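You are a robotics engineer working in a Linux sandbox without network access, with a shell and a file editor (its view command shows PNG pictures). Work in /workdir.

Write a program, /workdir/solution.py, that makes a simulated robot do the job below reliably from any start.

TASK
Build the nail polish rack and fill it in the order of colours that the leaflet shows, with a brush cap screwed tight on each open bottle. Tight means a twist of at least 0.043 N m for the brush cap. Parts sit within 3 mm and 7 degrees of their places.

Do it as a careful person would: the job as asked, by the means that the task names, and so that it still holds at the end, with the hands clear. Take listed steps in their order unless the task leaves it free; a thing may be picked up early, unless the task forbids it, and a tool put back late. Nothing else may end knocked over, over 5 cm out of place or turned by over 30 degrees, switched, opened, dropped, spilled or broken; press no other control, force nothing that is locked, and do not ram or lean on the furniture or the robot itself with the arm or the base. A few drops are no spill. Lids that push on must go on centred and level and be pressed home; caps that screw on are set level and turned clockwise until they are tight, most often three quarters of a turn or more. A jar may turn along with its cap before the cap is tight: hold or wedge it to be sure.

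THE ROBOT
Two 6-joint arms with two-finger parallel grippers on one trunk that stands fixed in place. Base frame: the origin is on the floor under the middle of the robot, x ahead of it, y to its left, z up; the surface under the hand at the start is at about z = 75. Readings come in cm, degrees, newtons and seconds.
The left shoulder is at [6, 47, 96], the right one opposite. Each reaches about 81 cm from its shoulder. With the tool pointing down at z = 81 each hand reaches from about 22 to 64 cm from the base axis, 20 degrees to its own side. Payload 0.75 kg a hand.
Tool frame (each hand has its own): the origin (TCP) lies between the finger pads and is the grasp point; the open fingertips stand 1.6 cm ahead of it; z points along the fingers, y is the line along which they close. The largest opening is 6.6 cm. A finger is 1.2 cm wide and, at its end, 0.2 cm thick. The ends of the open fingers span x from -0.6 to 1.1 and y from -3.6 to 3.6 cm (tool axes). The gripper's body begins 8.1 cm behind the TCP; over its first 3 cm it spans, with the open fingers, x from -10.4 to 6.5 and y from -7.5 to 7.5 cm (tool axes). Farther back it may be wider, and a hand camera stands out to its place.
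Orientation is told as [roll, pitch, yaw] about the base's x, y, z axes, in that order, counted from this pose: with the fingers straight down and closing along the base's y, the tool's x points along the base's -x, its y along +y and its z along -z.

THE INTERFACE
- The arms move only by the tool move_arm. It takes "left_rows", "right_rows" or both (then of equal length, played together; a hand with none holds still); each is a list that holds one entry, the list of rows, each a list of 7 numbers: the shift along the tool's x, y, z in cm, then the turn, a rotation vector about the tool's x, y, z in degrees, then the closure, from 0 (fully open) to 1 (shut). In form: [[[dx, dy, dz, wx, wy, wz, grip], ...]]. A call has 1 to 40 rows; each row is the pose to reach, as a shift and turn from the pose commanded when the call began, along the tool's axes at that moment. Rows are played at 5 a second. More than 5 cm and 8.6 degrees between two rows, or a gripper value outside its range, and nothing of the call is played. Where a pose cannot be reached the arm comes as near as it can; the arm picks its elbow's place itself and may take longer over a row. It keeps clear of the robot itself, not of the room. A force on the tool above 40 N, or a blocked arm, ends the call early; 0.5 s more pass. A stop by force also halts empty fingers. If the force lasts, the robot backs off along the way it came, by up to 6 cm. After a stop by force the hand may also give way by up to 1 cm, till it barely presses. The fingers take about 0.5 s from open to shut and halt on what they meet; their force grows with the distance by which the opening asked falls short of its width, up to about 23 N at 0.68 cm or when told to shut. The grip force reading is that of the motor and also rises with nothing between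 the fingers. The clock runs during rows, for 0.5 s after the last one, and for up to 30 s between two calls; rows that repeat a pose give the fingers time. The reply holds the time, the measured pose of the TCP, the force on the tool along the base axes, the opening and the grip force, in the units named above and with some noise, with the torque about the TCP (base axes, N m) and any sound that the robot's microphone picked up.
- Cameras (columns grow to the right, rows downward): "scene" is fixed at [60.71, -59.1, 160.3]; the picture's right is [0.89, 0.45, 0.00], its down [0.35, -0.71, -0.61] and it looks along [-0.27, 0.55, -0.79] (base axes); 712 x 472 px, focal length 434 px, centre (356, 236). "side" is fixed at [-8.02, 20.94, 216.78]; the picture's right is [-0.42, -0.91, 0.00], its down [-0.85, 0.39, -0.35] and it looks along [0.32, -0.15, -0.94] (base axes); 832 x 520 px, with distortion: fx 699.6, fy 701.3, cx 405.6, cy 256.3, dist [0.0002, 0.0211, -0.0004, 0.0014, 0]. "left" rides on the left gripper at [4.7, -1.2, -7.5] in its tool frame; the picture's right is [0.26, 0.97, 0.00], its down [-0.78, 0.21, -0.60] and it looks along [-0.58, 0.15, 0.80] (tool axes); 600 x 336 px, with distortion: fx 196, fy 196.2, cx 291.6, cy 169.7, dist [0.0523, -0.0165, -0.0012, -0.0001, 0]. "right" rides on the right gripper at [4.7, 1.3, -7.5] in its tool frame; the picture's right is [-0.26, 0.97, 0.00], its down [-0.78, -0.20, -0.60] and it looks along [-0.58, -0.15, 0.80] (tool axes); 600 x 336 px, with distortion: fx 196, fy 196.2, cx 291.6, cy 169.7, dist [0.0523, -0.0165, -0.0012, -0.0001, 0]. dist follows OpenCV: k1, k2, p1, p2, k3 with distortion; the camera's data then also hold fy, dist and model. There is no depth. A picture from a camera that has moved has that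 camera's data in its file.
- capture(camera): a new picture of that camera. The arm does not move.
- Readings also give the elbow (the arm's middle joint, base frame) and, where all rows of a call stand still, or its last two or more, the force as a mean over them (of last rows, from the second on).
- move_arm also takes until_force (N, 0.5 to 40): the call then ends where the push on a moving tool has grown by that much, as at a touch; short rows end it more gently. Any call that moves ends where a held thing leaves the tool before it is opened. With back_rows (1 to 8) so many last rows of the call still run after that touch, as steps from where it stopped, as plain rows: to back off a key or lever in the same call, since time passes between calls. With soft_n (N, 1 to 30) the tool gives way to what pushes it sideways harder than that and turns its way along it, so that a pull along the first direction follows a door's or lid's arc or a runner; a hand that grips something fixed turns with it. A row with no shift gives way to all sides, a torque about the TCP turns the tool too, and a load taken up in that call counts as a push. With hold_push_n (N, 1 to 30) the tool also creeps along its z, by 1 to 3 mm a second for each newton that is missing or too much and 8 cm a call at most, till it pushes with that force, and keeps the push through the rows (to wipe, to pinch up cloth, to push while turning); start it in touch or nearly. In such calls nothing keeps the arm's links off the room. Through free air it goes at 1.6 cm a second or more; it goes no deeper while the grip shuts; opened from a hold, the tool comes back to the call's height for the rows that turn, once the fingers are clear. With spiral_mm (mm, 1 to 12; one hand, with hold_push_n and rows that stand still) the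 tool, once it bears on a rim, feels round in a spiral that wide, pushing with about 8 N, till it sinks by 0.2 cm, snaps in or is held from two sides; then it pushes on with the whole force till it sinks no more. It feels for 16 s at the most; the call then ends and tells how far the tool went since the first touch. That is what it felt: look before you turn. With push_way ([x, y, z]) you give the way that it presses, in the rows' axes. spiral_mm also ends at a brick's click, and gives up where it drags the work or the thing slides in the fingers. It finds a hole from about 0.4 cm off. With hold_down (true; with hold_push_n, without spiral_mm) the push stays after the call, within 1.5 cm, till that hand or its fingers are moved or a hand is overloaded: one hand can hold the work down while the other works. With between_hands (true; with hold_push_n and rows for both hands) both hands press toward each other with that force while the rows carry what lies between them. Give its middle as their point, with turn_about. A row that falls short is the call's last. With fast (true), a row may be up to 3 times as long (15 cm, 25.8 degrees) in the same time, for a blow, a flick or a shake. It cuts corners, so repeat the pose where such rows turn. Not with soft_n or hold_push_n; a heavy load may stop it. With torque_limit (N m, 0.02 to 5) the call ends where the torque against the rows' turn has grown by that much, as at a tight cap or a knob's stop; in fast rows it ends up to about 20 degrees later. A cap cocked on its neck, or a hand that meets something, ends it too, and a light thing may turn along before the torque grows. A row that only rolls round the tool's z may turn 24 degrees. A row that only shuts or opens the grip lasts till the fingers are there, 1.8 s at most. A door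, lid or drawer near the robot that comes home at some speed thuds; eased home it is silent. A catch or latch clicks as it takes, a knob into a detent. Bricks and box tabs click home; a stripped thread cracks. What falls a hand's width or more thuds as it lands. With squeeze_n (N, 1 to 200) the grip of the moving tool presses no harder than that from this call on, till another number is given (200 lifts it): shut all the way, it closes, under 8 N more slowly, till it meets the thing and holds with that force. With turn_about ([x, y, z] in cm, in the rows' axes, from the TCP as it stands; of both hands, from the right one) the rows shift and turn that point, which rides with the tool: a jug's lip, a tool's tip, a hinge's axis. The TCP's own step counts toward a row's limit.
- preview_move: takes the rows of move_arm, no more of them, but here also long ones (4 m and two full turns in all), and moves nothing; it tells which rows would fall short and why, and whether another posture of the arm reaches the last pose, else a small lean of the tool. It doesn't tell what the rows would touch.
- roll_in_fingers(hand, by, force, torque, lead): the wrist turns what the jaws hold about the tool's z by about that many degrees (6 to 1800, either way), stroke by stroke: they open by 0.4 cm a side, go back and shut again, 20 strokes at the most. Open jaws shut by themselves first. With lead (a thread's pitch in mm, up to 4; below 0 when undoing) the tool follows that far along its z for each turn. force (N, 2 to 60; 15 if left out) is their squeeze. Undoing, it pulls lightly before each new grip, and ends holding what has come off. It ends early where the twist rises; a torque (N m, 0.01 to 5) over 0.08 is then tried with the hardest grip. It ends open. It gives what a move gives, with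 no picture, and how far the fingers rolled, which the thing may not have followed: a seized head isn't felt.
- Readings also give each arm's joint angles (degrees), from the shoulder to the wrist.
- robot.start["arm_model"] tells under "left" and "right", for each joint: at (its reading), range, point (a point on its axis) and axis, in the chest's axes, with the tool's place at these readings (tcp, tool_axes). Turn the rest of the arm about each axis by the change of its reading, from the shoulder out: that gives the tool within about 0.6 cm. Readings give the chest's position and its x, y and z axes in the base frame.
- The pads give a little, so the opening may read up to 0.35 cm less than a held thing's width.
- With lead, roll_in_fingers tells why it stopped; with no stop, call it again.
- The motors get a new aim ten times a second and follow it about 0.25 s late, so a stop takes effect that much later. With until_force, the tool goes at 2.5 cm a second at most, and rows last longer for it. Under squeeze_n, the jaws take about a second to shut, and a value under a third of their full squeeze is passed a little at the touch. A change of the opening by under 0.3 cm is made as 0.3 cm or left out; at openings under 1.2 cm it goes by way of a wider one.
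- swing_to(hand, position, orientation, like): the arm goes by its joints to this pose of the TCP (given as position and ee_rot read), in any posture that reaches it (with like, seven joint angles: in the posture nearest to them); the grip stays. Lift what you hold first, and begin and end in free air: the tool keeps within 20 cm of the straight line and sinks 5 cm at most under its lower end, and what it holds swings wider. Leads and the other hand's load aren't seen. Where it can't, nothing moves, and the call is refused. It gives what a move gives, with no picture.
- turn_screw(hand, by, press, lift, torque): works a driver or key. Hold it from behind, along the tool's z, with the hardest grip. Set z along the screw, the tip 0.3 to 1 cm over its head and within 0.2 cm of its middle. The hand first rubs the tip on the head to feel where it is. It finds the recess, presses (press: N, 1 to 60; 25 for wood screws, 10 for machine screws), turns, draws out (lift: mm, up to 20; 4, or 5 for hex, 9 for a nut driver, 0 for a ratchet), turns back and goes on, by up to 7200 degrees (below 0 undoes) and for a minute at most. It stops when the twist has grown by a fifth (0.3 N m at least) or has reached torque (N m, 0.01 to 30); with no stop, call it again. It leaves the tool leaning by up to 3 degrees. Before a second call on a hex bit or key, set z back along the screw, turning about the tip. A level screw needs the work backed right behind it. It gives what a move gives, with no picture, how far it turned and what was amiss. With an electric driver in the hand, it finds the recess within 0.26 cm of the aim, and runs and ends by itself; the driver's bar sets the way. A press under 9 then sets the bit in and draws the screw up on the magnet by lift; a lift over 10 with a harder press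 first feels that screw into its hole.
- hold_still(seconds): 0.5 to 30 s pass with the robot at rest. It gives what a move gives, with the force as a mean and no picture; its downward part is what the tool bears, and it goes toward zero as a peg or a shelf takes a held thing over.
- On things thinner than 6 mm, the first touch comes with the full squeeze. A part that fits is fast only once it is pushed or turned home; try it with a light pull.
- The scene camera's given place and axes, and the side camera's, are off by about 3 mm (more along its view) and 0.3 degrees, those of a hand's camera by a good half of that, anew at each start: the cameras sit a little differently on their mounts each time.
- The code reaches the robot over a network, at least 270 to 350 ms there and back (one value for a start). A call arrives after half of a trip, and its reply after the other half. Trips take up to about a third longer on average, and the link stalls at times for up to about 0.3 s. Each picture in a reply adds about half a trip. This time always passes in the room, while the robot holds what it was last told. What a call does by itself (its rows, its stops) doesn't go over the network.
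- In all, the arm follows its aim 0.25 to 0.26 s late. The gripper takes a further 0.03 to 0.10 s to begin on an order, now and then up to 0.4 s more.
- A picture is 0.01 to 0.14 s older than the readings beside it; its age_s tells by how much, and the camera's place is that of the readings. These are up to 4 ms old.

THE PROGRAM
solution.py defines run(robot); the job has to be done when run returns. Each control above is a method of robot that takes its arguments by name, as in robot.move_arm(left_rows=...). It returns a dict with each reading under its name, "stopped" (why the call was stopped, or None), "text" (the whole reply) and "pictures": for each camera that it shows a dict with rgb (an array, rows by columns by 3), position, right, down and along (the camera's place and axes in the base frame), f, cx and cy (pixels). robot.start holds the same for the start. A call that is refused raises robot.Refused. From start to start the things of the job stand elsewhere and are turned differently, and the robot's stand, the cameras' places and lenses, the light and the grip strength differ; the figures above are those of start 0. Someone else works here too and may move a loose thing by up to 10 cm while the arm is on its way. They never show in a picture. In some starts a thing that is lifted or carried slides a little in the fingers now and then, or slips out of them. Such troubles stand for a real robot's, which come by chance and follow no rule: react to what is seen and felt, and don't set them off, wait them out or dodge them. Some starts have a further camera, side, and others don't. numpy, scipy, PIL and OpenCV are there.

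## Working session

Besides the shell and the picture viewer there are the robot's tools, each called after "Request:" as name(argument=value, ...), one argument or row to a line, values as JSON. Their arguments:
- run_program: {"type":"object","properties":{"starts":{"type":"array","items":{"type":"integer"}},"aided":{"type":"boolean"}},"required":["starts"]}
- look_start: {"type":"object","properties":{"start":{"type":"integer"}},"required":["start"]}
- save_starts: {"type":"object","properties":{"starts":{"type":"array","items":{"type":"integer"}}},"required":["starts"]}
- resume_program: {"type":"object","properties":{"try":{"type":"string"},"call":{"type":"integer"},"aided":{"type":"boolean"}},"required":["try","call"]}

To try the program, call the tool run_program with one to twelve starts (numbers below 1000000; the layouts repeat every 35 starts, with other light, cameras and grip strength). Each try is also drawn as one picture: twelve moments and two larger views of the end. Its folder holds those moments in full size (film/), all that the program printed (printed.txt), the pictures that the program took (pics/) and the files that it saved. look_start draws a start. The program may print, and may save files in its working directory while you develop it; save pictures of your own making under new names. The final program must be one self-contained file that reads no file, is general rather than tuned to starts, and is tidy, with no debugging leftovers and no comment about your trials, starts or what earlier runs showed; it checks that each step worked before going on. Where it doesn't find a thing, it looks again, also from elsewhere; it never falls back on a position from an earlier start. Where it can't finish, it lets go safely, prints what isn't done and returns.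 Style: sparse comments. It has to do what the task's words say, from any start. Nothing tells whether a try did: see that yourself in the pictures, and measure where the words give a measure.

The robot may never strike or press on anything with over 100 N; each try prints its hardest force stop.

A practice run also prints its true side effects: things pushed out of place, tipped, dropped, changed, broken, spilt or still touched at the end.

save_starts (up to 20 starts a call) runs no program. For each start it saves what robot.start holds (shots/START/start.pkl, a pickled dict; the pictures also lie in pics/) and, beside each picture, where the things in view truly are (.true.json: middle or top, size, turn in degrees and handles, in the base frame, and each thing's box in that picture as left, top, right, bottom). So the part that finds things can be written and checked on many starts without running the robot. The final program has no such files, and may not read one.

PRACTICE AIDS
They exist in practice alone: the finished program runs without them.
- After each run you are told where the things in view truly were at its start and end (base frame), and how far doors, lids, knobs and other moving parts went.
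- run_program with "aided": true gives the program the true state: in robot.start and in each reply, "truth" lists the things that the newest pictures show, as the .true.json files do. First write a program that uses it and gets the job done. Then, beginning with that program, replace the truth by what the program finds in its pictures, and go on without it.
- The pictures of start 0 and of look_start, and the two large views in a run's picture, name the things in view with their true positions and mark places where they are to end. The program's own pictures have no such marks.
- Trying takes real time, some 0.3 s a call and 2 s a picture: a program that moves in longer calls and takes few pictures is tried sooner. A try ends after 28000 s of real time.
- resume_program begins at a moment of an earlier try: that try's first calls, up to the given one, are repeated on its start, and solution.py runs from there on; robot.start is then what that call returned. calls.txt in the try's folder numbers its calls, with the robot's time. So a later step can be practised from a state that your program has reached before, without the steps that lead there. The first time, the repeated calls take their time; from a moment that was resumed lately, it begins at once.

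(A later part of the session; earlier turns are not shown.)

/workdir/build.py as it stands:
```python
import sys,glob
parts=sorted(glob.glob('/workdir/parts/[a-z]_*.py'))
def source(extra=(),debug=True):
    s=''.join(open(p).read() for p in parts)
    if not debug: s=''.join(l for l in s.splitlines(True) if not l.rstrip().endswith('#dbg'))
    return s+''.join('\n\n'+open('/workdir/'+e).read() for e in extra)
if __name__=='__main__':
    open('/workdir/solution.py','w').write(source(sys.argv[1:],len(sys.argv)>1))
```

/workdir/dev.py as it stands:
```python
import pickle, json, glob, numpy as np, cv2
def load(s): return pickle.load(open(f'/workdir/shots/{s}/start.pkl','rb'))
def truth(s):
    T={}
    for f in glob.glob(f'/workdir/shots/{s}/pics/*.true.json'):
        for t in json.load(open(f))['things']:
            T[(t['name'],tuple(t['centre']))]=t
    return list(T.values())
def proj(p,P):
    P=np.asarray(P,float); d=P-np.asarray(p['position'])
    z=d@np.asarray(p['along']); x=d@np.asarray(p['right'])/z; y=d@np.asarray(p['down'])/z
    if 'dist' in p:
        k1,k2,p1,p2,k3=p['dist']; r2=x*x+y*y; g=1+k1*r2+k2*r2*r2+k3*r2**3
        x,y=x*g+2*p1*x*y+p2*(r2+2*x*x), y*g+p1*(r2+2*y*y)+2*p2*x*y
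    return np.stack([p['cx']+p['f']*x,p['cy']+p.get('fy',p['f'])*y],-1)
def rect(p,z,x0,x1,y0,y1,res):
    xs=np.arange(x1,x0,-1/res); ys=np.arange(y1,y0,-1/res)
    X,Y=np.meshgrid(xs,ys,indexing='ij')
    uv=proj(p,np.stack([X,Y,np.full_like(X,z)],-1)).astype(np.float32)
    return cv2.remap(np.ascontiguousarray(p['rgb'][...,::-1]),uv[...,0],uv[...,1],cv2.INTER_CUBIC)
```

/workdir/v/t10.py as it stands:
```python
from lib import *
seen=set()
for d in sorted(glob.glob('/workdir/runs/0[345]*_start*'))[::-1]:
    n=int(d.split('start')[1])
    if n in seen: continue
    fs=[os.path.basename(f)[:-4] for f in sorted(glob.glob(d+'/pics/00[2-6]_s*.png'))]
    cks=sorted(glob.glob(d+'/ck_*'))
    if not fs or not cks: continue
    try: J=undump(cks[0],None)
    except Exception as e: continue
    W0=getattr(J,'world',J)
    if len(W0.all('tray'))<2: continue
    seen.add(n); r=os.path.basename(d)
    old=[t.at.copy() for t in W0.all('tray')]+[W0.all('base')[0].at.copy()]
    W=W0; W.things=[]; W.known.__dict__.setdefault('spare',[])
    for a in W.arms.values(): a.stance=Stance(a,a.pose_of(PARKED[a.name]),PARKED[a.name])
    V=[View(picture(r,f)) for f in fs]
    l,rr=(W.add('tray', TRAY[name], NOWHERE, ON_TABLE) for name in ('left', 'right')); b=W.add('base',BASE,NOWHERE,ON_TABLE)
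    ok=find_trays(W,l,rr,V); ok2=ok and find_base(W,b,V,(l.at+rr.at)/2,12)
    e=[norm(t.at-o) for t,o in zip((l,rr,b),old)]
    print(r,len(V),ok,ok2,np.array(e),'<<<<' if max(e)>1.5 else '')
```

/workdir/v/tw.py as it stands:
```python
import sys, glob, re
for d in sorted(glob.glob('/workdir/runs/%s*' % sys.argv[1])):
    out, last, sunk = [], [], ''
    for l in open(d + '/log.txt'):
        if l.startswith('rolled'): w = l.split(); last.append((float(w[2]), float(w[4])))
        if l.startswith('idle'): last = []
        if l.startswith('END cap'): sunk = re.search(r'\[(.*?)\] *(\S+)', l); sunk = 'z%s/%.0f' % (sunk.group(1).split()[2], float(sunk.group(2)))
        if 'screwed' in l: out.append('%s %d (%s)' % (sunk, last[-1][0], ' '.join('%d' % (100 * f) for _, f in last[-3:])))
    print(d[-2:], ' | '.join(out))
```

```bash
cd /workdir; for s in 48 50 54 63 64; do echo == $s; ./lg 051_start$s 'TROUBLE|END cap|inspected|RACK|REVERSED' | cut -c1-120; python3 v/tw.py 051_start$s | tail -5; done
```

```text
== 48
 REVERSED
 REVERSED
RACK FOLLOWED
RACK FOLLOWED
RACK FOLLOWED
END cap [.03 -.07 .01] .42 
RACK FOLLOWED
RACK FOLLOWED
RACK FOLLOWED
END cap [.06 .11 .13] .89 
END cap [-.78 -.26 -.44] 3.89 
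END cap [.05 -.04 -.25] .39 
RACK FOLLOWED
END cap [.77 -.35 -.05] 2.70 
END cap [.03 -.01 .05] 1.87 
RACK FOLLOWED
inspected []
48 z0.01/0 747 (8 13 16) | z0.13/1 751 (3 18 22) | z-0.25/0 734 (1 5 23) | z0.05/2 733 (4 13 14)
== 50
END cap [.17 -. .12] 1.72 
END cap [.18 -.11 .08] .13 
END cap [-.04 . .08] 1.39 
END cap [.24 . .09] .93 
inspected []
50 z0.12/2 738 (6 8 17) | z0.08/0 741 (7 10 21) | z0.08/1 741 (5 13 11) | z0.09/1 732 (3 13 11)
== 54
RACK FOLLOWED
RACK FOLLOWED
END cap [-.03 .04 -.09] .94 
END cap [.14 -.4 -.22] .44 
END cap [.05 .04 .1 ] .63 
RACK FOLLOWED
RACK FOLLOWED
END cap [.17 -.01 -.07] 1.61 
RACK FOLLOWED
END cap [-.15 .19 .12] 2.47 
RACK FOLLOWED
END cap [.19 -.35 -.29] 2.51 
END cap [.07 .05 .07] .57 
inspected []
54 z-0.09/1 739 (10 5 14) | z0.1/1 750 (3 6 18) | z0.12/2 744 (5 8 15) | z0.07/1 738 (7 14 16)
== 63
TROUBLE the orange bottle has slipped out of the fingers 490
END cap [-.06 .07 . ] 2.06 
END cap [.02 .01 .33] 3.19 
END cap [.06 -.03 .13] .57 
TROUBLE the cap is not where it was 900
TROUBLE the cap is not between the fingers 924
END cap [.22 .69 -.03] 11.72 
END cap [-.01 .08 .12] 1.01 
inspected []
63 z0./2 747 (6 8 12) | z0.33/3 733 (2 9 15) | z0.13/1 732 (9 10 12) | z0.12/1 733 (4 5 19)
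== 64
 REVERSED
 REVERSED
RACK FOLLOWED
RACK FOLLOWED
RACK FOLLOWED
RACK FOLLOWED
END cap [-.01 .03 .08] .94 
END cap [-.25 .43 -.68] 6.17 
END cap [.08 -.03 .48] .66 
END cap [-.18 -.11 -.3 ] 1.70 
END cap [-.01 .07 .06] .49 
END cap [-.02 .2 -.1 ] 3.99 
TROUBLE the cap is not where it was 894
 REVERSED
 REVERSED
END cap [.03 .02 .09] .63 
inspected []
64 z0.08/1 752 (2 8 18) | z0.48/1 777 (10 7 17) | z0.06/0 749 (8 14 20) | z0.09/1 751 (2 6 20)
```

```bash
cd /workdir; sed -i "s#runs/0\[345\]\*_start\*#runs/051_start*#" v/t10.py; ./py v/t10.py; python3 build.py src/harness.py src/dev.py
```

```text
051_start64 2 True True [0.29 0.22 0.15] 
051_start63 2 True True [0.06 0.08 0.11] 
051_start58 2 True True [35.52  0.89  0.44] <<<<
051_start54 2 True True [0.16 0.09 0.17] 
051_start50 2 True True [0.13 0.12 0.17] 
051_start48 2 True True [0.24 0.26 0.15] 
```

Request:
run_program(
  starts=[93,65,66,67,69,116,82,60],
)

```text
start 93: the program ran to its end; ended at 2229 s after 1036 calls; force stops 0; side effects: none; picture: runs/052_start93/film.png
truly, at the start (base frame, cm): polish rack base middle [42.1, 6.9, 75.7], turned -3.0 degrees; stepped side middle [36.9, 24.5, 80.1], turned -90.0 degrees; stepped side middle [52.1, 24.5, 80.1], turned -90.0 degrees; pocket tier middle [35.0, 39.5, 76.4], turned -90.0 degrees; pocket tier middle [41.5, 45.8, 76.4], turned -96.0 degrees; pocket tier middle [54.7, 43.0, 76.4], turned -142.0 degrees; polish bottle middle [49.6, -11.0, 79.1], turned -75.0 degrees; polish bottle middle [44.6, -12.4, 79.1], turned 176.0 degrees; polish bottle middle [42.7, -19.5, 79.1], turned 156.0 degrees; polish bottle middle [65.1, -23.9, 76.3], turned 166.0 degrees; polish bottle middle [32.4, -31.5, 78.0], turned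 25.0 degrees; polish bottle middle [31.6, -43.0, 76.3], turned -26.0 degrees; polish bottle middle [26.5, -25.3, 76.3], turned -81.0 degrees; polish bottle middle [39.7, -13.1, 78.0], turned -43.0 degrees; polish bottle middle [34.3, -11.6, 78.0], turned -21.0 degrees; brush cap middle [59.2, -7.6, 75.9], turned 142.0 degrees
truly, at the end (base frame, cm): polish rack base middle [35.4, 0.9, 75.7], turned -2.0 degrees; stepped side middle [43.6, 1.9, 79.9], turned -2.0 degrees; stepped side middle [27.2, 2.4, 79.9], turned -2.0 degrees; pocket tier middle [35.5, 6.8, 83.7], turned -2.0 degrees; pocket tier middle [35.3, -2.6, 78.5], turned -2.0 degrees; pocket tier middle [35.4, 2.2, 81.1], turned -2.0 degrees; polish bottle middle [30.4, -2.5, 81.6], turned 178.0 degrees; polish bottle middle [35.2, -2.6, 81.6], turned -92.0 degrees; polish bottle middle [40.0, -2.7, 81.6], turned -92.0 degrees; polish bottle middle [30.5, 2.3, 84.2], turned 88.0 degrees; polish bottle middle [35.4, 2.2, 83.1], turned 84.0 degrees; polish bottle middle [40.1, 2.0, 84.2], turned 178.0 degrees; polish bottle middle [30.7, 7.0, 85.7], turned 84.0 degrees; polish bottle middle [35.5, 6.8, 85.7], turned 84.0 degrees; polish bottle middle [40.3, 6.7, 85.7], turned 85.0 degrees; brush cap middle [40.3, 6.7, 87.5], turned -11.0 degrees
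Trouble: the cap is not where it was.
Trouble: the cap cannot be taken.
Trouble: there is no free way.
DONE []

start 65: the program ran to its end; ended at 1882 s after 913 calls; force stops 0; side effects: none; picture: runs/052_start65/film.png
truly, at the start (base frame, cm): polish rack base middle [43.1, -2.8, 75.7], turned 2.0 degrees; stepped side middle [38.8, 15.9, 80.1], turned -91.0 degrees; stepped side middle [54.0, 15.8, 80.1], turned -91.0 degrees; pocket tier middle [36.5, 28.6, 76.4], turned -93.0 degrees; pocket tier middle [46.0, 30.8, 76.4], turned -91.0 degrees; pocket tier middle [57.9, 29.4, 76.4], turned 110.0 degrees; polish bottle middle [45.3, -27.9, 79.1], turned -169.0 degrees; polish bottle middle [31.8, -20.7, 79.1], turned -125.0 degrees; polish bottle middle [52.6, -40.6, 79.1], turned -178.0 degrees; polish bottle middle [30.9, -53.8, 76.3], turned -87.0 degrees; polish bottle middle [46.3, -48.4, 78.0], turned 94.0 degrees; polish bottle middle [39.9, -27.7, 79.1], turned 139.0 degrees; polish bottle middle [36.9, -49.9, 77.7], turned -46.0 degrees; polish bottle middle [51.1, -34.3, 78.0], turned 90.0 degrees; polish bottle middle [33.8, -32.6, 78.0], turned 35.0 degrees; brush cap middle [60.3, -19.4, 75.9], turned 32.0 degrees
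truly, at the end (base frame, cm): polish rack base middle [35.1, 0.8, 75.7], turned 4.0 degrees; stepped side middle [43.2, 2.5, 79.9], turned 4.0 degrees; stepped side middle [26.9, 1.4, 79.9], turned 4.0 degrees; pocket tier middle [35.0, 1.9, 81.1], turned -176.0 degrees; pocket tier middle [35.3, -2.8, 78.5], turned 4.0 degrees; pocket tier middle [34.7, 6.6, 83.7], turned -176.0 degrees; polish bottle middle [30.5, -3.1, 81.6], turned 6.0 degrees; polish bottle middle [35.3, -2.7, 81.6], turned -175.0 degrees; polish bottle middle [40.0, -2.5, 81.6], turned -176.0 degrees; polish bottle middle [30.3, 1.5, 84.2], turned -86.0 degrees; polish bottle middle [35.0, 1.9, 83.1], turned 90.0 degrees; polish bottle middle [39.8, 2.3, 84.2], turned -176.0 degrees; polish bottle middle [29.9, 6.3, 85.7], turned -180.0 degrees; polish bottle middle [34.7, 6.6, 85.7], turned -90.0 degrees; polish bottle middle [39.5, 6.9, 85.7], turned 1.0 degrees; brush cap middle [29.9, 6.3, 87.5], turned -74.0 degrees
Trouble: the base is not where it was.
DONE []

start 66: the program ran to its end; ended at 2886 s after 1333 calls; force stops 0; side effects: none; picture: runs/052_start66/film.png
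truly, at the start (base frame, cm): polish rack base middle [45.1, -2.4, 75.7], turned -84.0 degrees; stepped side middle [33.3, 14.6, 80.1], turned -90.0 degrees; stepped side middle [48.5, 14.7, 80.1], turned -90.0 degrees; pocket tier middle [31.3, 29.6, 76.4], turned -90.0 degrees; pocket tier middle [40.3, 29.6, 76.4], turned -90.0 degrees; pocket tier middle [57.4, 32.7, 76.3], turned -145.0 degrees; polish bottle middle [59.4, -36.9, 76.3], turned -76.0 degrees; polish bottle middle [43.9, -41.5, 79.1], turned 18.0 degrees; polish bottle middle [34.8, -28.0, 79.1], turned -119.0 degrees; polish bottle middle [36.6, -47.5, 79.1], turned -47.0 degrees; polish bottle middle [43.0, -22.0, 78.0], turned -115.0 degrees; polish bottle middle [26.9, -28.7, 79.1], turned 21.0 degrees; polish bottle middle [21.5, -33.2, 76.3], turned -36.0 degrees; polish bottle middle [27.0, -17.0, 76.3], turned -164.0 degrees; polish bottle middle [49.3, -35.0, 78.0], turned 75.0 degrees; brush cap middle [51.3, -18.0, 75.9], turned 72.0 degrees
truly, at the end (base frame, cm): polish rack base middle [31.2, -1.5, 75.7], turned -13.0 degrees; stepped side middle [39.5, -2.2, 79.9], turned -13.0 degrees; stepped side middle [23.5, 1.6, 79.9], turned -13.0 degrees; pocket tier middle [32.5, 4.3, 83.7], turned -14.0 degrees; pocket tier middle [31.5, -0.3, 81.1], turned 166.0 degrees; pocket tier middle [30.4, -4.9, 78.5], turned 166.0 degrees; polish bottle middle [25.7, -3.7, 81.6], turned -13.0 degrees; polish bottle middle [30.4, -4.9, 81.6], turned 166.0 degrees; polish bottle middle [35.1, -6.0, 81.6], turned 77.0 degrees; polish bottle middle [26.9, 0.9, 84.2], turned 166.0 degrees; polish bottle middle [31.5, -0.3, 83.1], turned 163.0 degrees; polish bottle middle [36.1, -1.5, 84.2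], turned -14.0 degrees; polish bottle middle [27.9, 5.5, 85.7], turned -17.0 degrees; polish bottle middle [32.6, 4.3, 85.7], turned 165.0 degrees; polish bottle middle [37.2, 3.2, 85.7], turned -107.0 degrees; brush cap middle [32.6, 4.3, 87.5], turned 167.0 degrees
Trouble: the base has moved.
Trouble: the pink bottle shows no bare neck.
Trouble: the pink bottle cannot be made out in the fingers.
Trouble: the pink bottle does not come to rest.
Trouble: the pink bottle is not where it was.
DONE []

start 67: the program ran to its end; ended at 2184 s after 1001 calls; force stops 0; side effects: none; picture: runs/052_start67/film.png
truly, at the start (base frame, cm): polish rack base middle [39.4, 1.1, 75.7], turned -117.0 degrees; stepped side middle [30.7, 20.7, 80.1], turned -89.0 degrees; stepped side middle [45.9, 21.1, 80.1], turned -89.0 degrees; pocket tier middle [30.1, 31.9, 76.4], turned 73.0 degrees; pocket tier middle [41.2, 45.4, 76.4], turned -75.0 degrees; pocket tier middle [49.6, 34.9, 76.4], turned -85.0 degrees; polish bottle middle [41.0, -17.0, 79.1], turned 178.0 degrees; polish bottle middle [39.9, -40.1, 79.1], turned 72.0 degrees; polish bottle middle [29.5, -11.3, 76.3], turned 16.0 degrees; polish bottle middle [53.2, -42.2, 79.1], turned -134.0 degrees; polish bottle middle [36.8, -24.4, 78.0], turned 66.0 degrees; polish bottle middle [47.7, -36.0, 79.1], turned -99.0 degrees; polish bottle middle [30.9, -32.4, 78.0], turned 61.0 degrees; polish bottle middle [58.1, -37.0, 76.3], turned 90.0 degrees; polish bottle middle [28.4, -46.6, 76.3], turned -87.0 degrees; brush cap middle [57.5, -21.2, 75.9], turned -171.0 degrees
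truly, at the end (base frame, cm): polish rack base middle [31.5, 3.6, 75.7], turned -108.0 degrees; stepped side middle [30.0, -4.5, 79.9], turned -109.0 degrees; stepped side middle [35.3, 11.0, 79.9], turned -109.0 degrees; pocket tier middle [28.2, 4.8, 78.5], turned 71.0 degrees; pocket tier middle [37.1, 1.7, 83.7], turned -109.0 degrees; pocket tier middle [32.6, 3.2, 81.1], turned 71.0 degrees; polish bottle middle [29.8, 9.3, 81.6], turned 75.0 degrees; polish bottle middle [28.2, 4.7, 81.6], turned -109.0 degrees; polish bottle middle [26.8, 0.2, 81.6], turned 161.0 degrees; polish bottle middle [34.1, 7.8, 84.2], turned -19.0 degrees; polish bottle middle [32.6, 3.2, 83.1], turned -22.0 degrees; polish bottle middle [31.0, -1.3, 84.2], turned -109.0 degrees; polish bottle middle [38.7, 6.3, 85.7], turned -22.0 degrees; polish bottle middle [37.1, 1.7, 85.7], turned 68.0 degrees; polish bottle middle [35.5, -2.8, 85.7], turned 158.0 degrees; brush cap middle [35.5, -2.8, 87.5], turned -10.0 degrees
Trouble: the cap is not where it was.
DONE []

start 69: the program ran to its end; ended at 2434 s after 1202 calls; force stops 0; side effects: none; picture: runs/052_start69/film.png
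truly, at the start (base frame, cm): polish rack base middle [42.7, 4.7, 75.7], turned 177.0 degrees; stepped side middle [36.9, 24.5, 80.1], turned -90.0 degrees; stepped side middle [52.1, 24.5, 80.1], turned -90.0 degrees; pocket tier middle [35.0, 39.5, 76.4], turned -90.0 degrees; pocket tier middle [45.8, 37.4, 76.4], turned -99.0 degrees; pocket tier middle [60.8, 43.9, 76.3], turned -9.0 degrees; polish bottle middle [43.2, -31.7, 79.1], turned 137.0 degrees; polish bottle middle [43.5, -7.3, 76.3], turned 128.0 degrees; polish bottle middle [57.9, -37.8, 79.1], turned 159.0 degrees; polish bottle middle [43.2, -18.1, 79.1], turned 171.0 degrees; polish bottle middle [36.4, -19.2, 78.0], turned 82.0 degrees; polish bottle middle [24.2, -17.5, 76.3], turned -11.0 degrees; polish bottle middle [25.7, -23.5, 76.3], turned 72.0 degrees; polish bottle middle [28.2, -9.8, 77.6], turned 150.0 degrees; polish bottle middle [58.7, -29.4, 78.0], turned -104.0 degrees; brush cap middle [50.6, -11.2, 76.5], turned 98.0 degrees
truly, at the end (base frame, cm): polish rack base middle [35.3, 1.6, 75.7], turned 178.0 degrees; stepped side middle [43.4, 0.0, 79.9], turned 178.0 degrees; stepped side middle [27.0, 0.7, 79.9], turned 178.0 degrees; pocket tier middle [35.4, 5.0, 78.5], turned -3.0 degrees; pocket tier middle [35.2, 0.4, 81.1], turned -3.0 degrees; pocket tier middle [35.1, -4.3, 83.7], turned -3.0 degrees; polish bottle middle [40.2, 4.8, 81.6], turned 177.0 degrees; polish bottle middle [35.4, 5.0, 81.6], turned -3.0 degrees; polish bottle middle [30.6, 5.2, 81.6], turned -4.0 degrees; polish bottle middle [40.1, 0.1, 84.2], turned 177.0 degrees; polish bottle middle [35.2, 0.4, 83.1], turned -96.0 degrees; polish bottle middle [30.4, 0.6, 84.2], turned -4.0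 degrees; polish bottle middle [39.9, -4.6, 85.7], turned 175.0 degrees; polish bottle middle [35.1, -4.3, 85.7], turned 174.0 degrees; polish bottle middle [30.3, -4.1, 85.7], turned 174.0 degrees; brush cap middle [35.1, -4.3, 87.5], turned -108.0 degrees
Trouble: the tier is not where it was.
Trouble: the blue bottle is not where it was.
Trouble: a pose is out of reach.
Trouble: the tier does not take the yellow bottle.
DONE []

start 116: the program ran to its end; ended at 3521 s after 1551 calls; force stops 0; side effects: rack cap on the floor; picture: runs/052_start116/film.png
truly, at the start (base frame, cm): polish rack base middle [48.7, 9.6, 75.7], turned 179.0 degrees; stepped side middle [41.4, 30.4, 80.1], turned -92.0 degrees; stepped side middle [56.6, 30.0, 80.1], turned -92.0 degrees; pocket tier middle [41.1, 52.7, 76.4], turned -111.0 degrees; pocket tier middle [52.0, 45.2, 76.4], turned 91.0 degrees; pocket tier middle [57.9, 45.0, 76.4], turned -92.0 degrees; polish bottle middle [50.7, -8.4, 79.1], turned -107.0 degrees; polish bottle middle [61.2, -19.9, 79.1], turned 80.0 degrees; polish bottle middle [64.4, -26.5, 79.1], turned 32.0 degrees; polish bottle middle [54.6, -31.2, 79.1], turned -171.0 degrees; polish bottle middle [31.3, -14.7, 76.3], turned 97.0 degrees; polish bottle middle [49.6, -32.9, 79.1], turned -51.0 degrees; polish bottle middle [38.6, -14.1, 78.0], turned 62.0 degrees; polish bottle middle [47.7, -24.8, 78.0], turned -54.0 degrees; polish bottle middle [68.4, -32.2, 76.3], turned -45.0 degrees; brush cap middle [63.1, 3.2, 75.9], turned -99.0 degrees
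truly, at the end (base frame, cm): polish rack base middle [37.8, 5.9, 75.7], turned 92.0 degrees; stepped side middle [36.9, -2.4, 79.9], turned 92.0 degrees; stepped side middle [36.3, 14.0, 79.9], turned 92.0 degrees; pocket tier middle [41.2, 6.0, 78.5], turned 92.0 degrees; pocket tier middle [36.6, 5.8, 81.1], turned -88.0 degrees; pocket tier middle [31.9, 5.7, 83.7], turned 92.0 degrees; polish bottle middle [41.4, 1.2, 81.6], turned -178.0 degrees; polish bottle middle [41.3, 5.9, 81.6], turned -179.0 degrees; polish bottle middle [41.1, 10.7, 81.6], turned 91.0 degrees; polish bottle middle [36.8, 1.0, 84.2], turned -88.0 degrees; polish bottle middle [36.6, 5.8, 83.1], turned -91.0 degrees; polish bottle middle [36.4, 10.5, 84.2], turned 92.0 degrees; polish bottle middle [32.0, 0.9, 85.7], turned -178.0 degrees; polish bottle middle [31.9, 5.7, 85.7], turned -92.0 degrees; polish bottle middle [31.7, 10.5, 85.7], turned 178.0 degrees; brush cap middle [31.9, 5.7, 87.5], turned 134.0 degrees
Trouble: the pink bottle is not where it was.
Trouble: the red bottle is not where it was.
Trouble: the brown bottle has no cap where the fingers feel for it.
Trouble: the tier does not take the brown bottle.
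Trouble: the cap is not where it was.
Trouble: the cap cannot be taken.
FAIL too long

start 82: the program ran to its end; ended at 2259 s after 1077 calls; force stops 0; side effects: none; picture: runs/052_start82/film.png
truly, at the start (base frame, cm): polish rack base middle [36.5, 1.1, 75.7], turned 119.0 degrees; stepped side middle [33.9, 20.7, 80.1], turned -89.0 degrees; stepped side middle [49.1, 21.0, 80.1], turned -89.0 degrees; pocket tier middle [33.8, 41.8, 76.4], turned -84.0 degrees; pocket tier middle [40.7, 35.8, 76.4], turned -89.0 degrees; pocket tier middle [54.5, 36.2, 76.4], turned -2.0 degrees; polish bottle middle [42.0, -33.1, 79.1], turned 156.0 degrees; polish bottle middle [41.4, -11.3, 76.3], turned -118.0 degrees; polish bottle middle [26.1, -40.0, 79.1], turned -41.0 degrees; polish bottle middle [39.8, -37.8, 79.1], turned 167.0 degrees; polish bottle middle [25.9, -20.2, 78.0], turned 86.0 degrees; polish bottle middle [24.6, -24.7, 79.1], turned -72.0 degrees; polish bottle middle [42.9, -25.6, 78.0], turned -101.0 degrees; polish bottle middle [45.2, -16.0, 78.0], turned 28.0 degrees; polish bottle middle [35.9, -33.0, 78.0], turned -70.0 degrees; brush cap middle [53.6, -16.0, 76.7], turned 129.0 degrees
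truly, at the end (base frame, cm): polish rack base middle [30.9, 1.2, 75.7], turned 80.0 degrees; stepped side middle [28.2, -6.6, 79.9], turned 80.0 degrees; stepped side middle [31.2, 9.5, 79.9], turned 80.0 degrees; pocket tier middle [34.3, 0.6, 78.5], turned 80.0 degrees; pocket tier middle [29.7, 1.5, 81.1], turned 80.0 degrees; pocket tier middle [25.1, 2.3, 83.7], turned -101.0 degrees; polish bottle middle [33.4, -4.2, 81.6], turned 169.0 degrees; polish bottle middle [34.3, 0.5, 81.6], turned -12.0 degrees; polish bottle middle [35.3, 5.3, 81.6], turned -100.0 degrees; polish bottle middle [28.8, -3.2, 84.2], turned 80.0 degrees; polish bottle middle [29.7, 1.5, 83.1], turned -13.0 degrees; polish bottle middle [30.5, 6.3, 84.2], turned 79.0 degrees; polish bottle middle [24.2, -2.4, 85.7], turned 168.0 degrees; polish bottle middle [25.1, 2.3, 85.7], turned 167.0 degrees; polish bottle middle [26.0, 7.0, 85.7], turned 78.0 degrees; brush cap middle [26.0, 7.0, 87.5], turned -57.0 degrees
Trouble: the teal bottle shows no bare neck.
Trouble: the cap is not where it was.
DONE []

start 60: the program ran to its end; ended at 2176 s after 1067 calls; force stops 0; side effects: none; picture: runs/052_start60/film.png
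truly, at the start (base frame, cm): polish rack base middle [44.5, -3.7, 75.7], turned -98.0 degrees; stepped side middle [37.0, 15.9, 80.1], turned -90.0 degrees; stepped side middle [52.2, 16.0, 80.1], turned -90.0 degrees; pocket tier middle [36.9, 35.1, 76.4], turned 97.0 degrees; pocket tier middle [44.0, 31.0, 76.4], turned -90.0 degrees; pocket tier middle [60.7, 27.5, 76.3], turned 159.0 degrees; polish bottle middle [65.0, -37.2, 76.3], turned -84.0 degrees; polish bottle middle [54.4, -42.7, 79.1], turned -82.0 degrees; polish bottle middle [37.6, -31.8, 79.1], turned -61.0 degrees; polish bottle middle [52.3, -47.3, 79.1], turned -106.0 degrees; polish bottle middle [35.6, -18.7, 77.6], turned 30.0 degrees; polish bottle middle [43.9, -40.9, 79.1], turned -164.0 degrees; polish bottle middle [31.7, -29.9, 78.0], turned -169.0 degrees; polish bottle middle [31.8, -48.3, 78.0], turned 138.0 degrees; polish bottle middle [35.6, -40.2, 78.0], turned 4.0 degrees; brush cap middle [48.3, -19.0, 75.9], turned -45.0 degrees
truly, at the end (base frame, cm): polish rack base middle [35.3, 0.1, 75.7], turned -177.0 degrees; stepped side middle [43.5, -0.8, 79.9], turned -177.0 degrees; stepped side middle [27.2, -1.4, 79.9], turned -177.0 degrees; pocket tier middle [35.4, -1.1, 81.1], turned -178.0 degrees; pocket tier middle [35.2, 3.6, 78.5], turned 2.0 degrees; pocket tier middle [35.5, -5.8, 83.7], turned -178.0 degrees; polish bottle middle [40.0, 3.8, 81.6], turned -178.0 degrees; polish bottle middle [35.2, 3.5, 81.6], turned -88.0 degrees; polish bottle middle [30.4, 3.3, 81.6], turned -178.0 degrees; polish bottle middle [40.2, -0.9, 84.2], turned 91.0 degrees; polish bottle middle [35.4, -1.1, 83.1], turned 0.0 degrees; polish bottle middle [30.6, -1.2, 84.2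], turned -88.0 degrees; polish bottle middle [40.3, -5.6, 85.7], turned 91.0 degrees; polish bottle middle [35.6, -5.7, 85.7], turned -88.0 degrees; polish bottle middle [30.8, -5.9, 85.7], turned 89.0 degrees; brush cap middle [35.6, -5.7, 87.5], turned 12.0 degrees
Trouble: the tier has slipped out of the fingers.
DONE []
```

```bash
cd /workdir; ./lg 052_start116 'TROUBLE|END|LEG|^== ck|find|neck' | cut -c1-170 | awk '/END cap|LEG cap/{f=1} f' | head -90
```

```text
LEG cap right 4.04 4.04 True w 1.70 tilts 31.68 60.04 [.28 3.5 .12 2.4 ] [32.35 -32.12 75.78] 91.68
 neck teal bottle [.79 .74]
 neck teal bottle [.26 .52]
END cap [-.04 .03 -.11] .33 
== ck 714 carried cap t=1528 cpu=66
== ck 736 stroke t=1583 cpu=67
== ck 754 stroke t=1626 cpu=67
== ck 773 stroke t=1668 cpu=67
== ck 773 screwed t=1668 cpu=67
LEG cap right .60 5.91 False w 1.70 tilts .83 .00 [.49 3.5 .5 2.9 ] [47.53 -36.88 75.83] 90.83
END cap [-.43 -.02 -.6 ] 2.62 
== ck 797 carried cap t=1714 cpu=71
LEG cap right 2.79 2.79 True w 1.70 tilts 47.47 45.66 [.26 2.9 .6 2.9 ] [44.9 -24.47 75.85] 92.47
 neck brown bottle [.88 .33 1.06 .61]
 neck brown bottle [.58 .38]
END cap [. -.08 -.06] .03 
== ck 840 carried cap t=1803 cpu=76
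TROUBLE the brown bottle has no cap where the fingers feel for it 855
== ck 855 trouble t=1842 cpu=76
 neck brown bottle [.39 .51]
find brown bottle False [. . -100.] .00
find brown bottle False [. . -100.] .00
find brown bottle False [. . -100.] .00
find brown bottle False [. . -100.] .00
find brown bottle True [65.71 -32.48 76.33] 90.66
find cap False [. . -100.] .00
find cap False [. . -100.] .00
find cap True [67.52 -17.12 75.83] 92.22
LEG brown bottle right 4.00 4.00 ROUGH False w 3.83 tilts 37.69 33.43 [.01 4.63 .33 4.53] [67.46 -32.71 76.31] 90.67
find brown bottle True [46.82 -24.2 76.74] 88.34
END brown bottle [-.08 -.08 -.16] 18.83 
== ck 1001 carried brown bottle t=2189 cpu=91
LEG brown bottle right 2.46 2.46 True w 2.70 tilts 50.89 37.52 [.44 4.5 .27 3.4 ] [46.24 -22.52 76.79] 88.34
TROUBLE the tier does not take the brown bottle 1069
== ck 1069 trouble t=2326 cpu=95
LEG brown bottle right .60 .60 True w 2.70 tilts 22.70 22.50 [.6 4.5 .35 3.4 ] [37.35 -12.29 77.18] .66
END brown bottle [.16 .24 .31] 1.98 
== ck 1130 carried brown bottle t=2451 cpu=100
LEG cap right 6.45 6.45 ROUGH False w 5.88 tilts 36.00 36.57 [.02 6.6 .04 6.6 ] [67.86 -15.44 75.7 ] 92.03
find cap True [36.05 -25.07 76.45] 91.30
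END cap [-.29 -.01 -.04] 1.85 
== ck 1164 carried cap t=2540 cpu=105
LEG cap right 2.84 2.84 True w 1.70 tilts 46.30 46.01 [.24 2.9 .6 2.9 ] [37.04 -26.46 76.42] 91.30
 neck brown bottle [.74 .75]
 neck brown bottle [.69]
 neck brown bottle [.37 .17]
END cap [.09 -.05 .38] .94 
== ck 1230 carried cap t=2665 cpu=110
== ck 1251 stroke t=2720 cpu=110
== ck 1266 stroke t=2759 cpu=110
== ck 1286 stroke t=2802 cpu=111
== ck 1286 screwed t=2802 cpu=111
LEG cap left 7.07 7.07 ROUGH False w 2.75 tilts 37.69 36.57 [.02 3.55 -.02 3.45] [61.75 2.83 75.65] 91.38
find cap True [55.25 8.94 75.75] 92.45
END cap [.2 -.07 -.18] 24.36 
== ck 1323 carried cap t=2894 cpu=115
LEG cap left 2.82 2.82 True w 1.70 tilts 47.45 44.78 [.23 3.5 .6 2.9 ] [54.53 10.48 75.68] 92.45
 neck pink bottle [.63 .72]
 neck pink bottle [.35 .2 ]
END cap [-.08 -.2 .14] 1.13 
== ck 1363 carried cap t=2964 cpu=118
== ck 1386 stroke t=3022 cpu=118
== ck 1403 stroke t=3064 cpu=118
== ck 1418 stroke t=3099 cpu=119
== ck 1431 stroke t=3126 cpu=119
== ck 1431 screwed t=3126 cpu=119
LEG cap right 6.42 6.42 ROUGH False w 5.88 tilts 36.00 36.63 [.02 6.6 .02 6.58] [67.84 -15.45 75.77] 92.23
TROUBLE the cap is not where it was 1435
== ck 1435 trouble t=3142 cpu=121
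 neck purple bottle [.71 .62]
 neck purple bottle [.7 .67]
find cap False [. . -100.] .00
find cap False [. . -100.] .00
find cap False [. . -100.] .00
find cap False [. . -100.] .00
find cap False [. . -100.] .00
find cap True [38.09 12.12 77.34] 84.96
TROUBLE the cap cannot be taken 1526
== ck 1526 trouble t=3363 cpu=169
 neck purple bottle [.68 .64]
 neck purple bottle [.72 .66]
find cap False [. . -100.] .00
TROUBLE the cap cannot be taken 1534
== ck 1534 trouble t=3416 cpu=209
 neck purple bottle [.68 .8 ]
 neck purple bottle [.7 .8]
find cap False [. . -100.] .00
TROUBLE the cap cannot be taken 1541
== ck 1541 trouble t=3461 cpu=252
 neck purple bottle [.6 .63]
```

View /workdir/runs/052_start116/film.png

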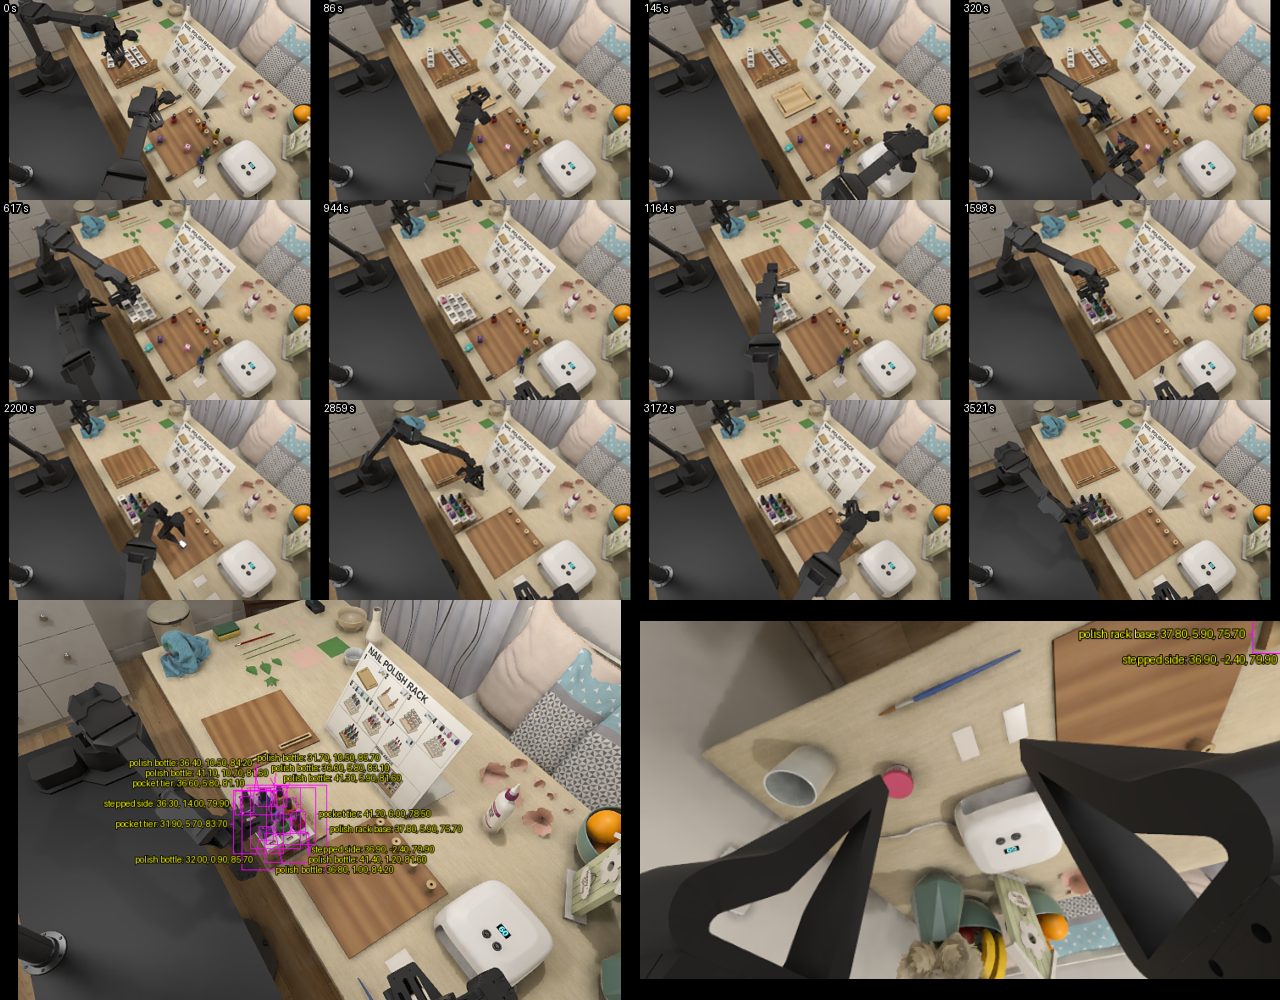

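```bash
cd /workdir; ./lg 052_start116 'TROUBLE|END|LEG|^== ck|find' | cut -c1-170 | awk '/END cap|LEG cap/{exit} 1' | tail -70
```

```text
find orange bottle True [60.94 -20.32 75.5 ] .27
find yellow bottle True [64.1 -26.96 75.44] .37
find green bottle True [54.32 -31.59 75.51] .26
find teal bottle True [33.42 -14.77 76.3 ] 90.52
find blue bottle True [49.36 -33.3 75.42] .22
find purple bottle True [38.33 -14.45 75.52] .57
find pink bottle True [47.44 -25.12 75.52] .38
find brown bottle True [47.41 -25.13 75.52] .15
find cap True [34.03 -32.36 75.78] 91.71
find cap True [46.25 -38. 75.8 ] 90.92
find cap True [67.56 -17.1 75.72] 91.98
find cap True [63.44 2.97 75.66] 91.49
== ck 67 surveyed t=170 cpu=20
== ck 86 dragged t=212 cpu=21
== ck 106 dragged t=256 cpu=21
LEG side left .10 .10 True w .60 tilts 7.34 7.50 [.6 2.4 .6 1.8] [41.28 30.18 76.17] .25
END side [.07 -. -.01] .37 
== ck 163 carried side t=368 cpu=23
LEG side left .00 .00 True w .60 tilts .29 .02 [.6 2.4 .6 1.8] [56.43 29.66 76.17] .29
END side [.07 -.02 .01] .21 
== ck 205 carried side t=452 cpu=24
LEG tier left .00 .00 True w 4.20 tilts .13 .04 [.42 6. .6 5.4 ] [41.08 52.38 76.46] .13
END tier [-. .03 .02] .30 
== ck 235 carried tier t=514 cpu=25
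LEG tier left .22 .22 True w 4.20 tilts 7.42 7.46 [.27 5.4 .6 5.4 ] [51.94 44.93 76.46] .09
END tier [.04 .05 .01] .10 
== ck 263 carried tier t=573 cpu=27
LEG tier left .00 .00 True w 4.20 tilts .22 .04 [.45 6. .6 5.4 ] [57.83 44.63 76.49] .22
END tier [.04 -.06 .03] .19 
== ck 320 carried tier t=702 cpu=29
LEG brown bottle right .60 .60 True w 2.70 tilts 22.42 22.50 [.6 4.5 .43 3.9 ] [47.4 -25.13 77.32] .13
END brown bottle [.05 .05 .06] 1.36 
== ck 358 carried brown bottle t=776 cpu=32
LEG pink bottle right .31 .31 True w 2.70 tilts 14.57 15.02 [.6 4.5 .46 3.9 ] [47.42 -25.13 77.31] .44
TROUBLE the pink bottle is not where it was 362
== ck 362 trouble t=789 cpu=32
find pink bottle False [. . -100.] .00
find pink bottle False [. . -100.] .00
find pink bottle False [. . -100.] .00
find pink bottle True [31.67 10.91 84.13] 15.16
LEG pink bottle left .17 .17 True w 2.70 tilts 7.93 7.48 [.6 4.5 .5 3.9] [31.79 10.46 85.84] 15.16
TROUBLE the pink bottle is not where it was 429
== ck 429 trouble t=949 cpu=38
LEG pink bottle left .10 .10 True w 2.70 tilts .44 .12 [.6 4.5 .57 3.9 ] [31.86 10.49 85.19] .44
END pink bottle [.07 .03 -.16] .45 
== ck 460 carried pink bottle t=1013 cpu=39
LEG purple bottle right .10 .10 True w 2.70 tilts .59 .13 [.6 4.5 .49 3.9 ] [38.33 -14.41 77.31] .59
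END purple bottle [.06 -.04 -.08] .53 
== ck 489 carried purple bottle t=1066 cpu=40
LEG teal bottle right 1.87 7.19 False w 2.70 tilts 45.52 45.00 [.15 4.5 .6 3.9 ] [31.62 -14.96 76.29] 90.52
END teal bottle [-.03 -.19 -.13] .79 
== ck 511 carried teal bottle t=1115 cpu=46
LEG teal bottle right 2.83 2.83 True w 1.20 tilts 14.82 15.11 [.6 3. .35 1.9 ] [38.3 -25.64 77.24] .57
END teal bottle [-.02 -.03 .01] .59 
== ck 537 carried teal bottle t=1164 cpu=47
LEG blue bottle right 1.68 1.68 True w 1.70 tilts 30.15 30.04 [.6 3.5 .35 2.4 ] [49.32 -33.29 77.22] .19
END blue bottle [-.18 -.19 -.04] 1.03 
== ck 563 carried blue bottle t=1215 cpu=48
LEG green bottle right .17 .17 True w 2.70 tilts 7.46 7.76 [.6 4.5 .37 3.9 ] [54.29 -31.61 77.29] .24
END green bottle [.13 .05 .14] .56 
== ck 588 carried green bottle t=1260 cpu=49
LEG yellow bottle right 4.85 4.85 True w 1.70 tilts 29.74 30.02 [.6 3.5 .35 2.4 ] [64.09 -26.97 77.26] .34
END yellow bottle [-.07 -.09 -.09] .72 
== ck 615 carried yellow bottle t=1318 cpu=52
LEG orange bottle right 2.09 2.09 True w 1.70 tilts 29.83 30.04 [.6 3.5 .35 2.4 ] [60.93 -20.34 77.31] .20
END orange bottle [.03 -.09 -.13] .37 
== ck 646 carried orange bottle t=1383 cpu=53
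LEG red bottle right 1.17 1.17 True w 1.70 tilts 14.99 14.87 [.6 3.5 .55 2.9 ] [50.54 -8.82 77.1 ] .15
TROUBLE the red bottle is not where it was 673
== ck 673 trouble t=1432 cpu=54
```

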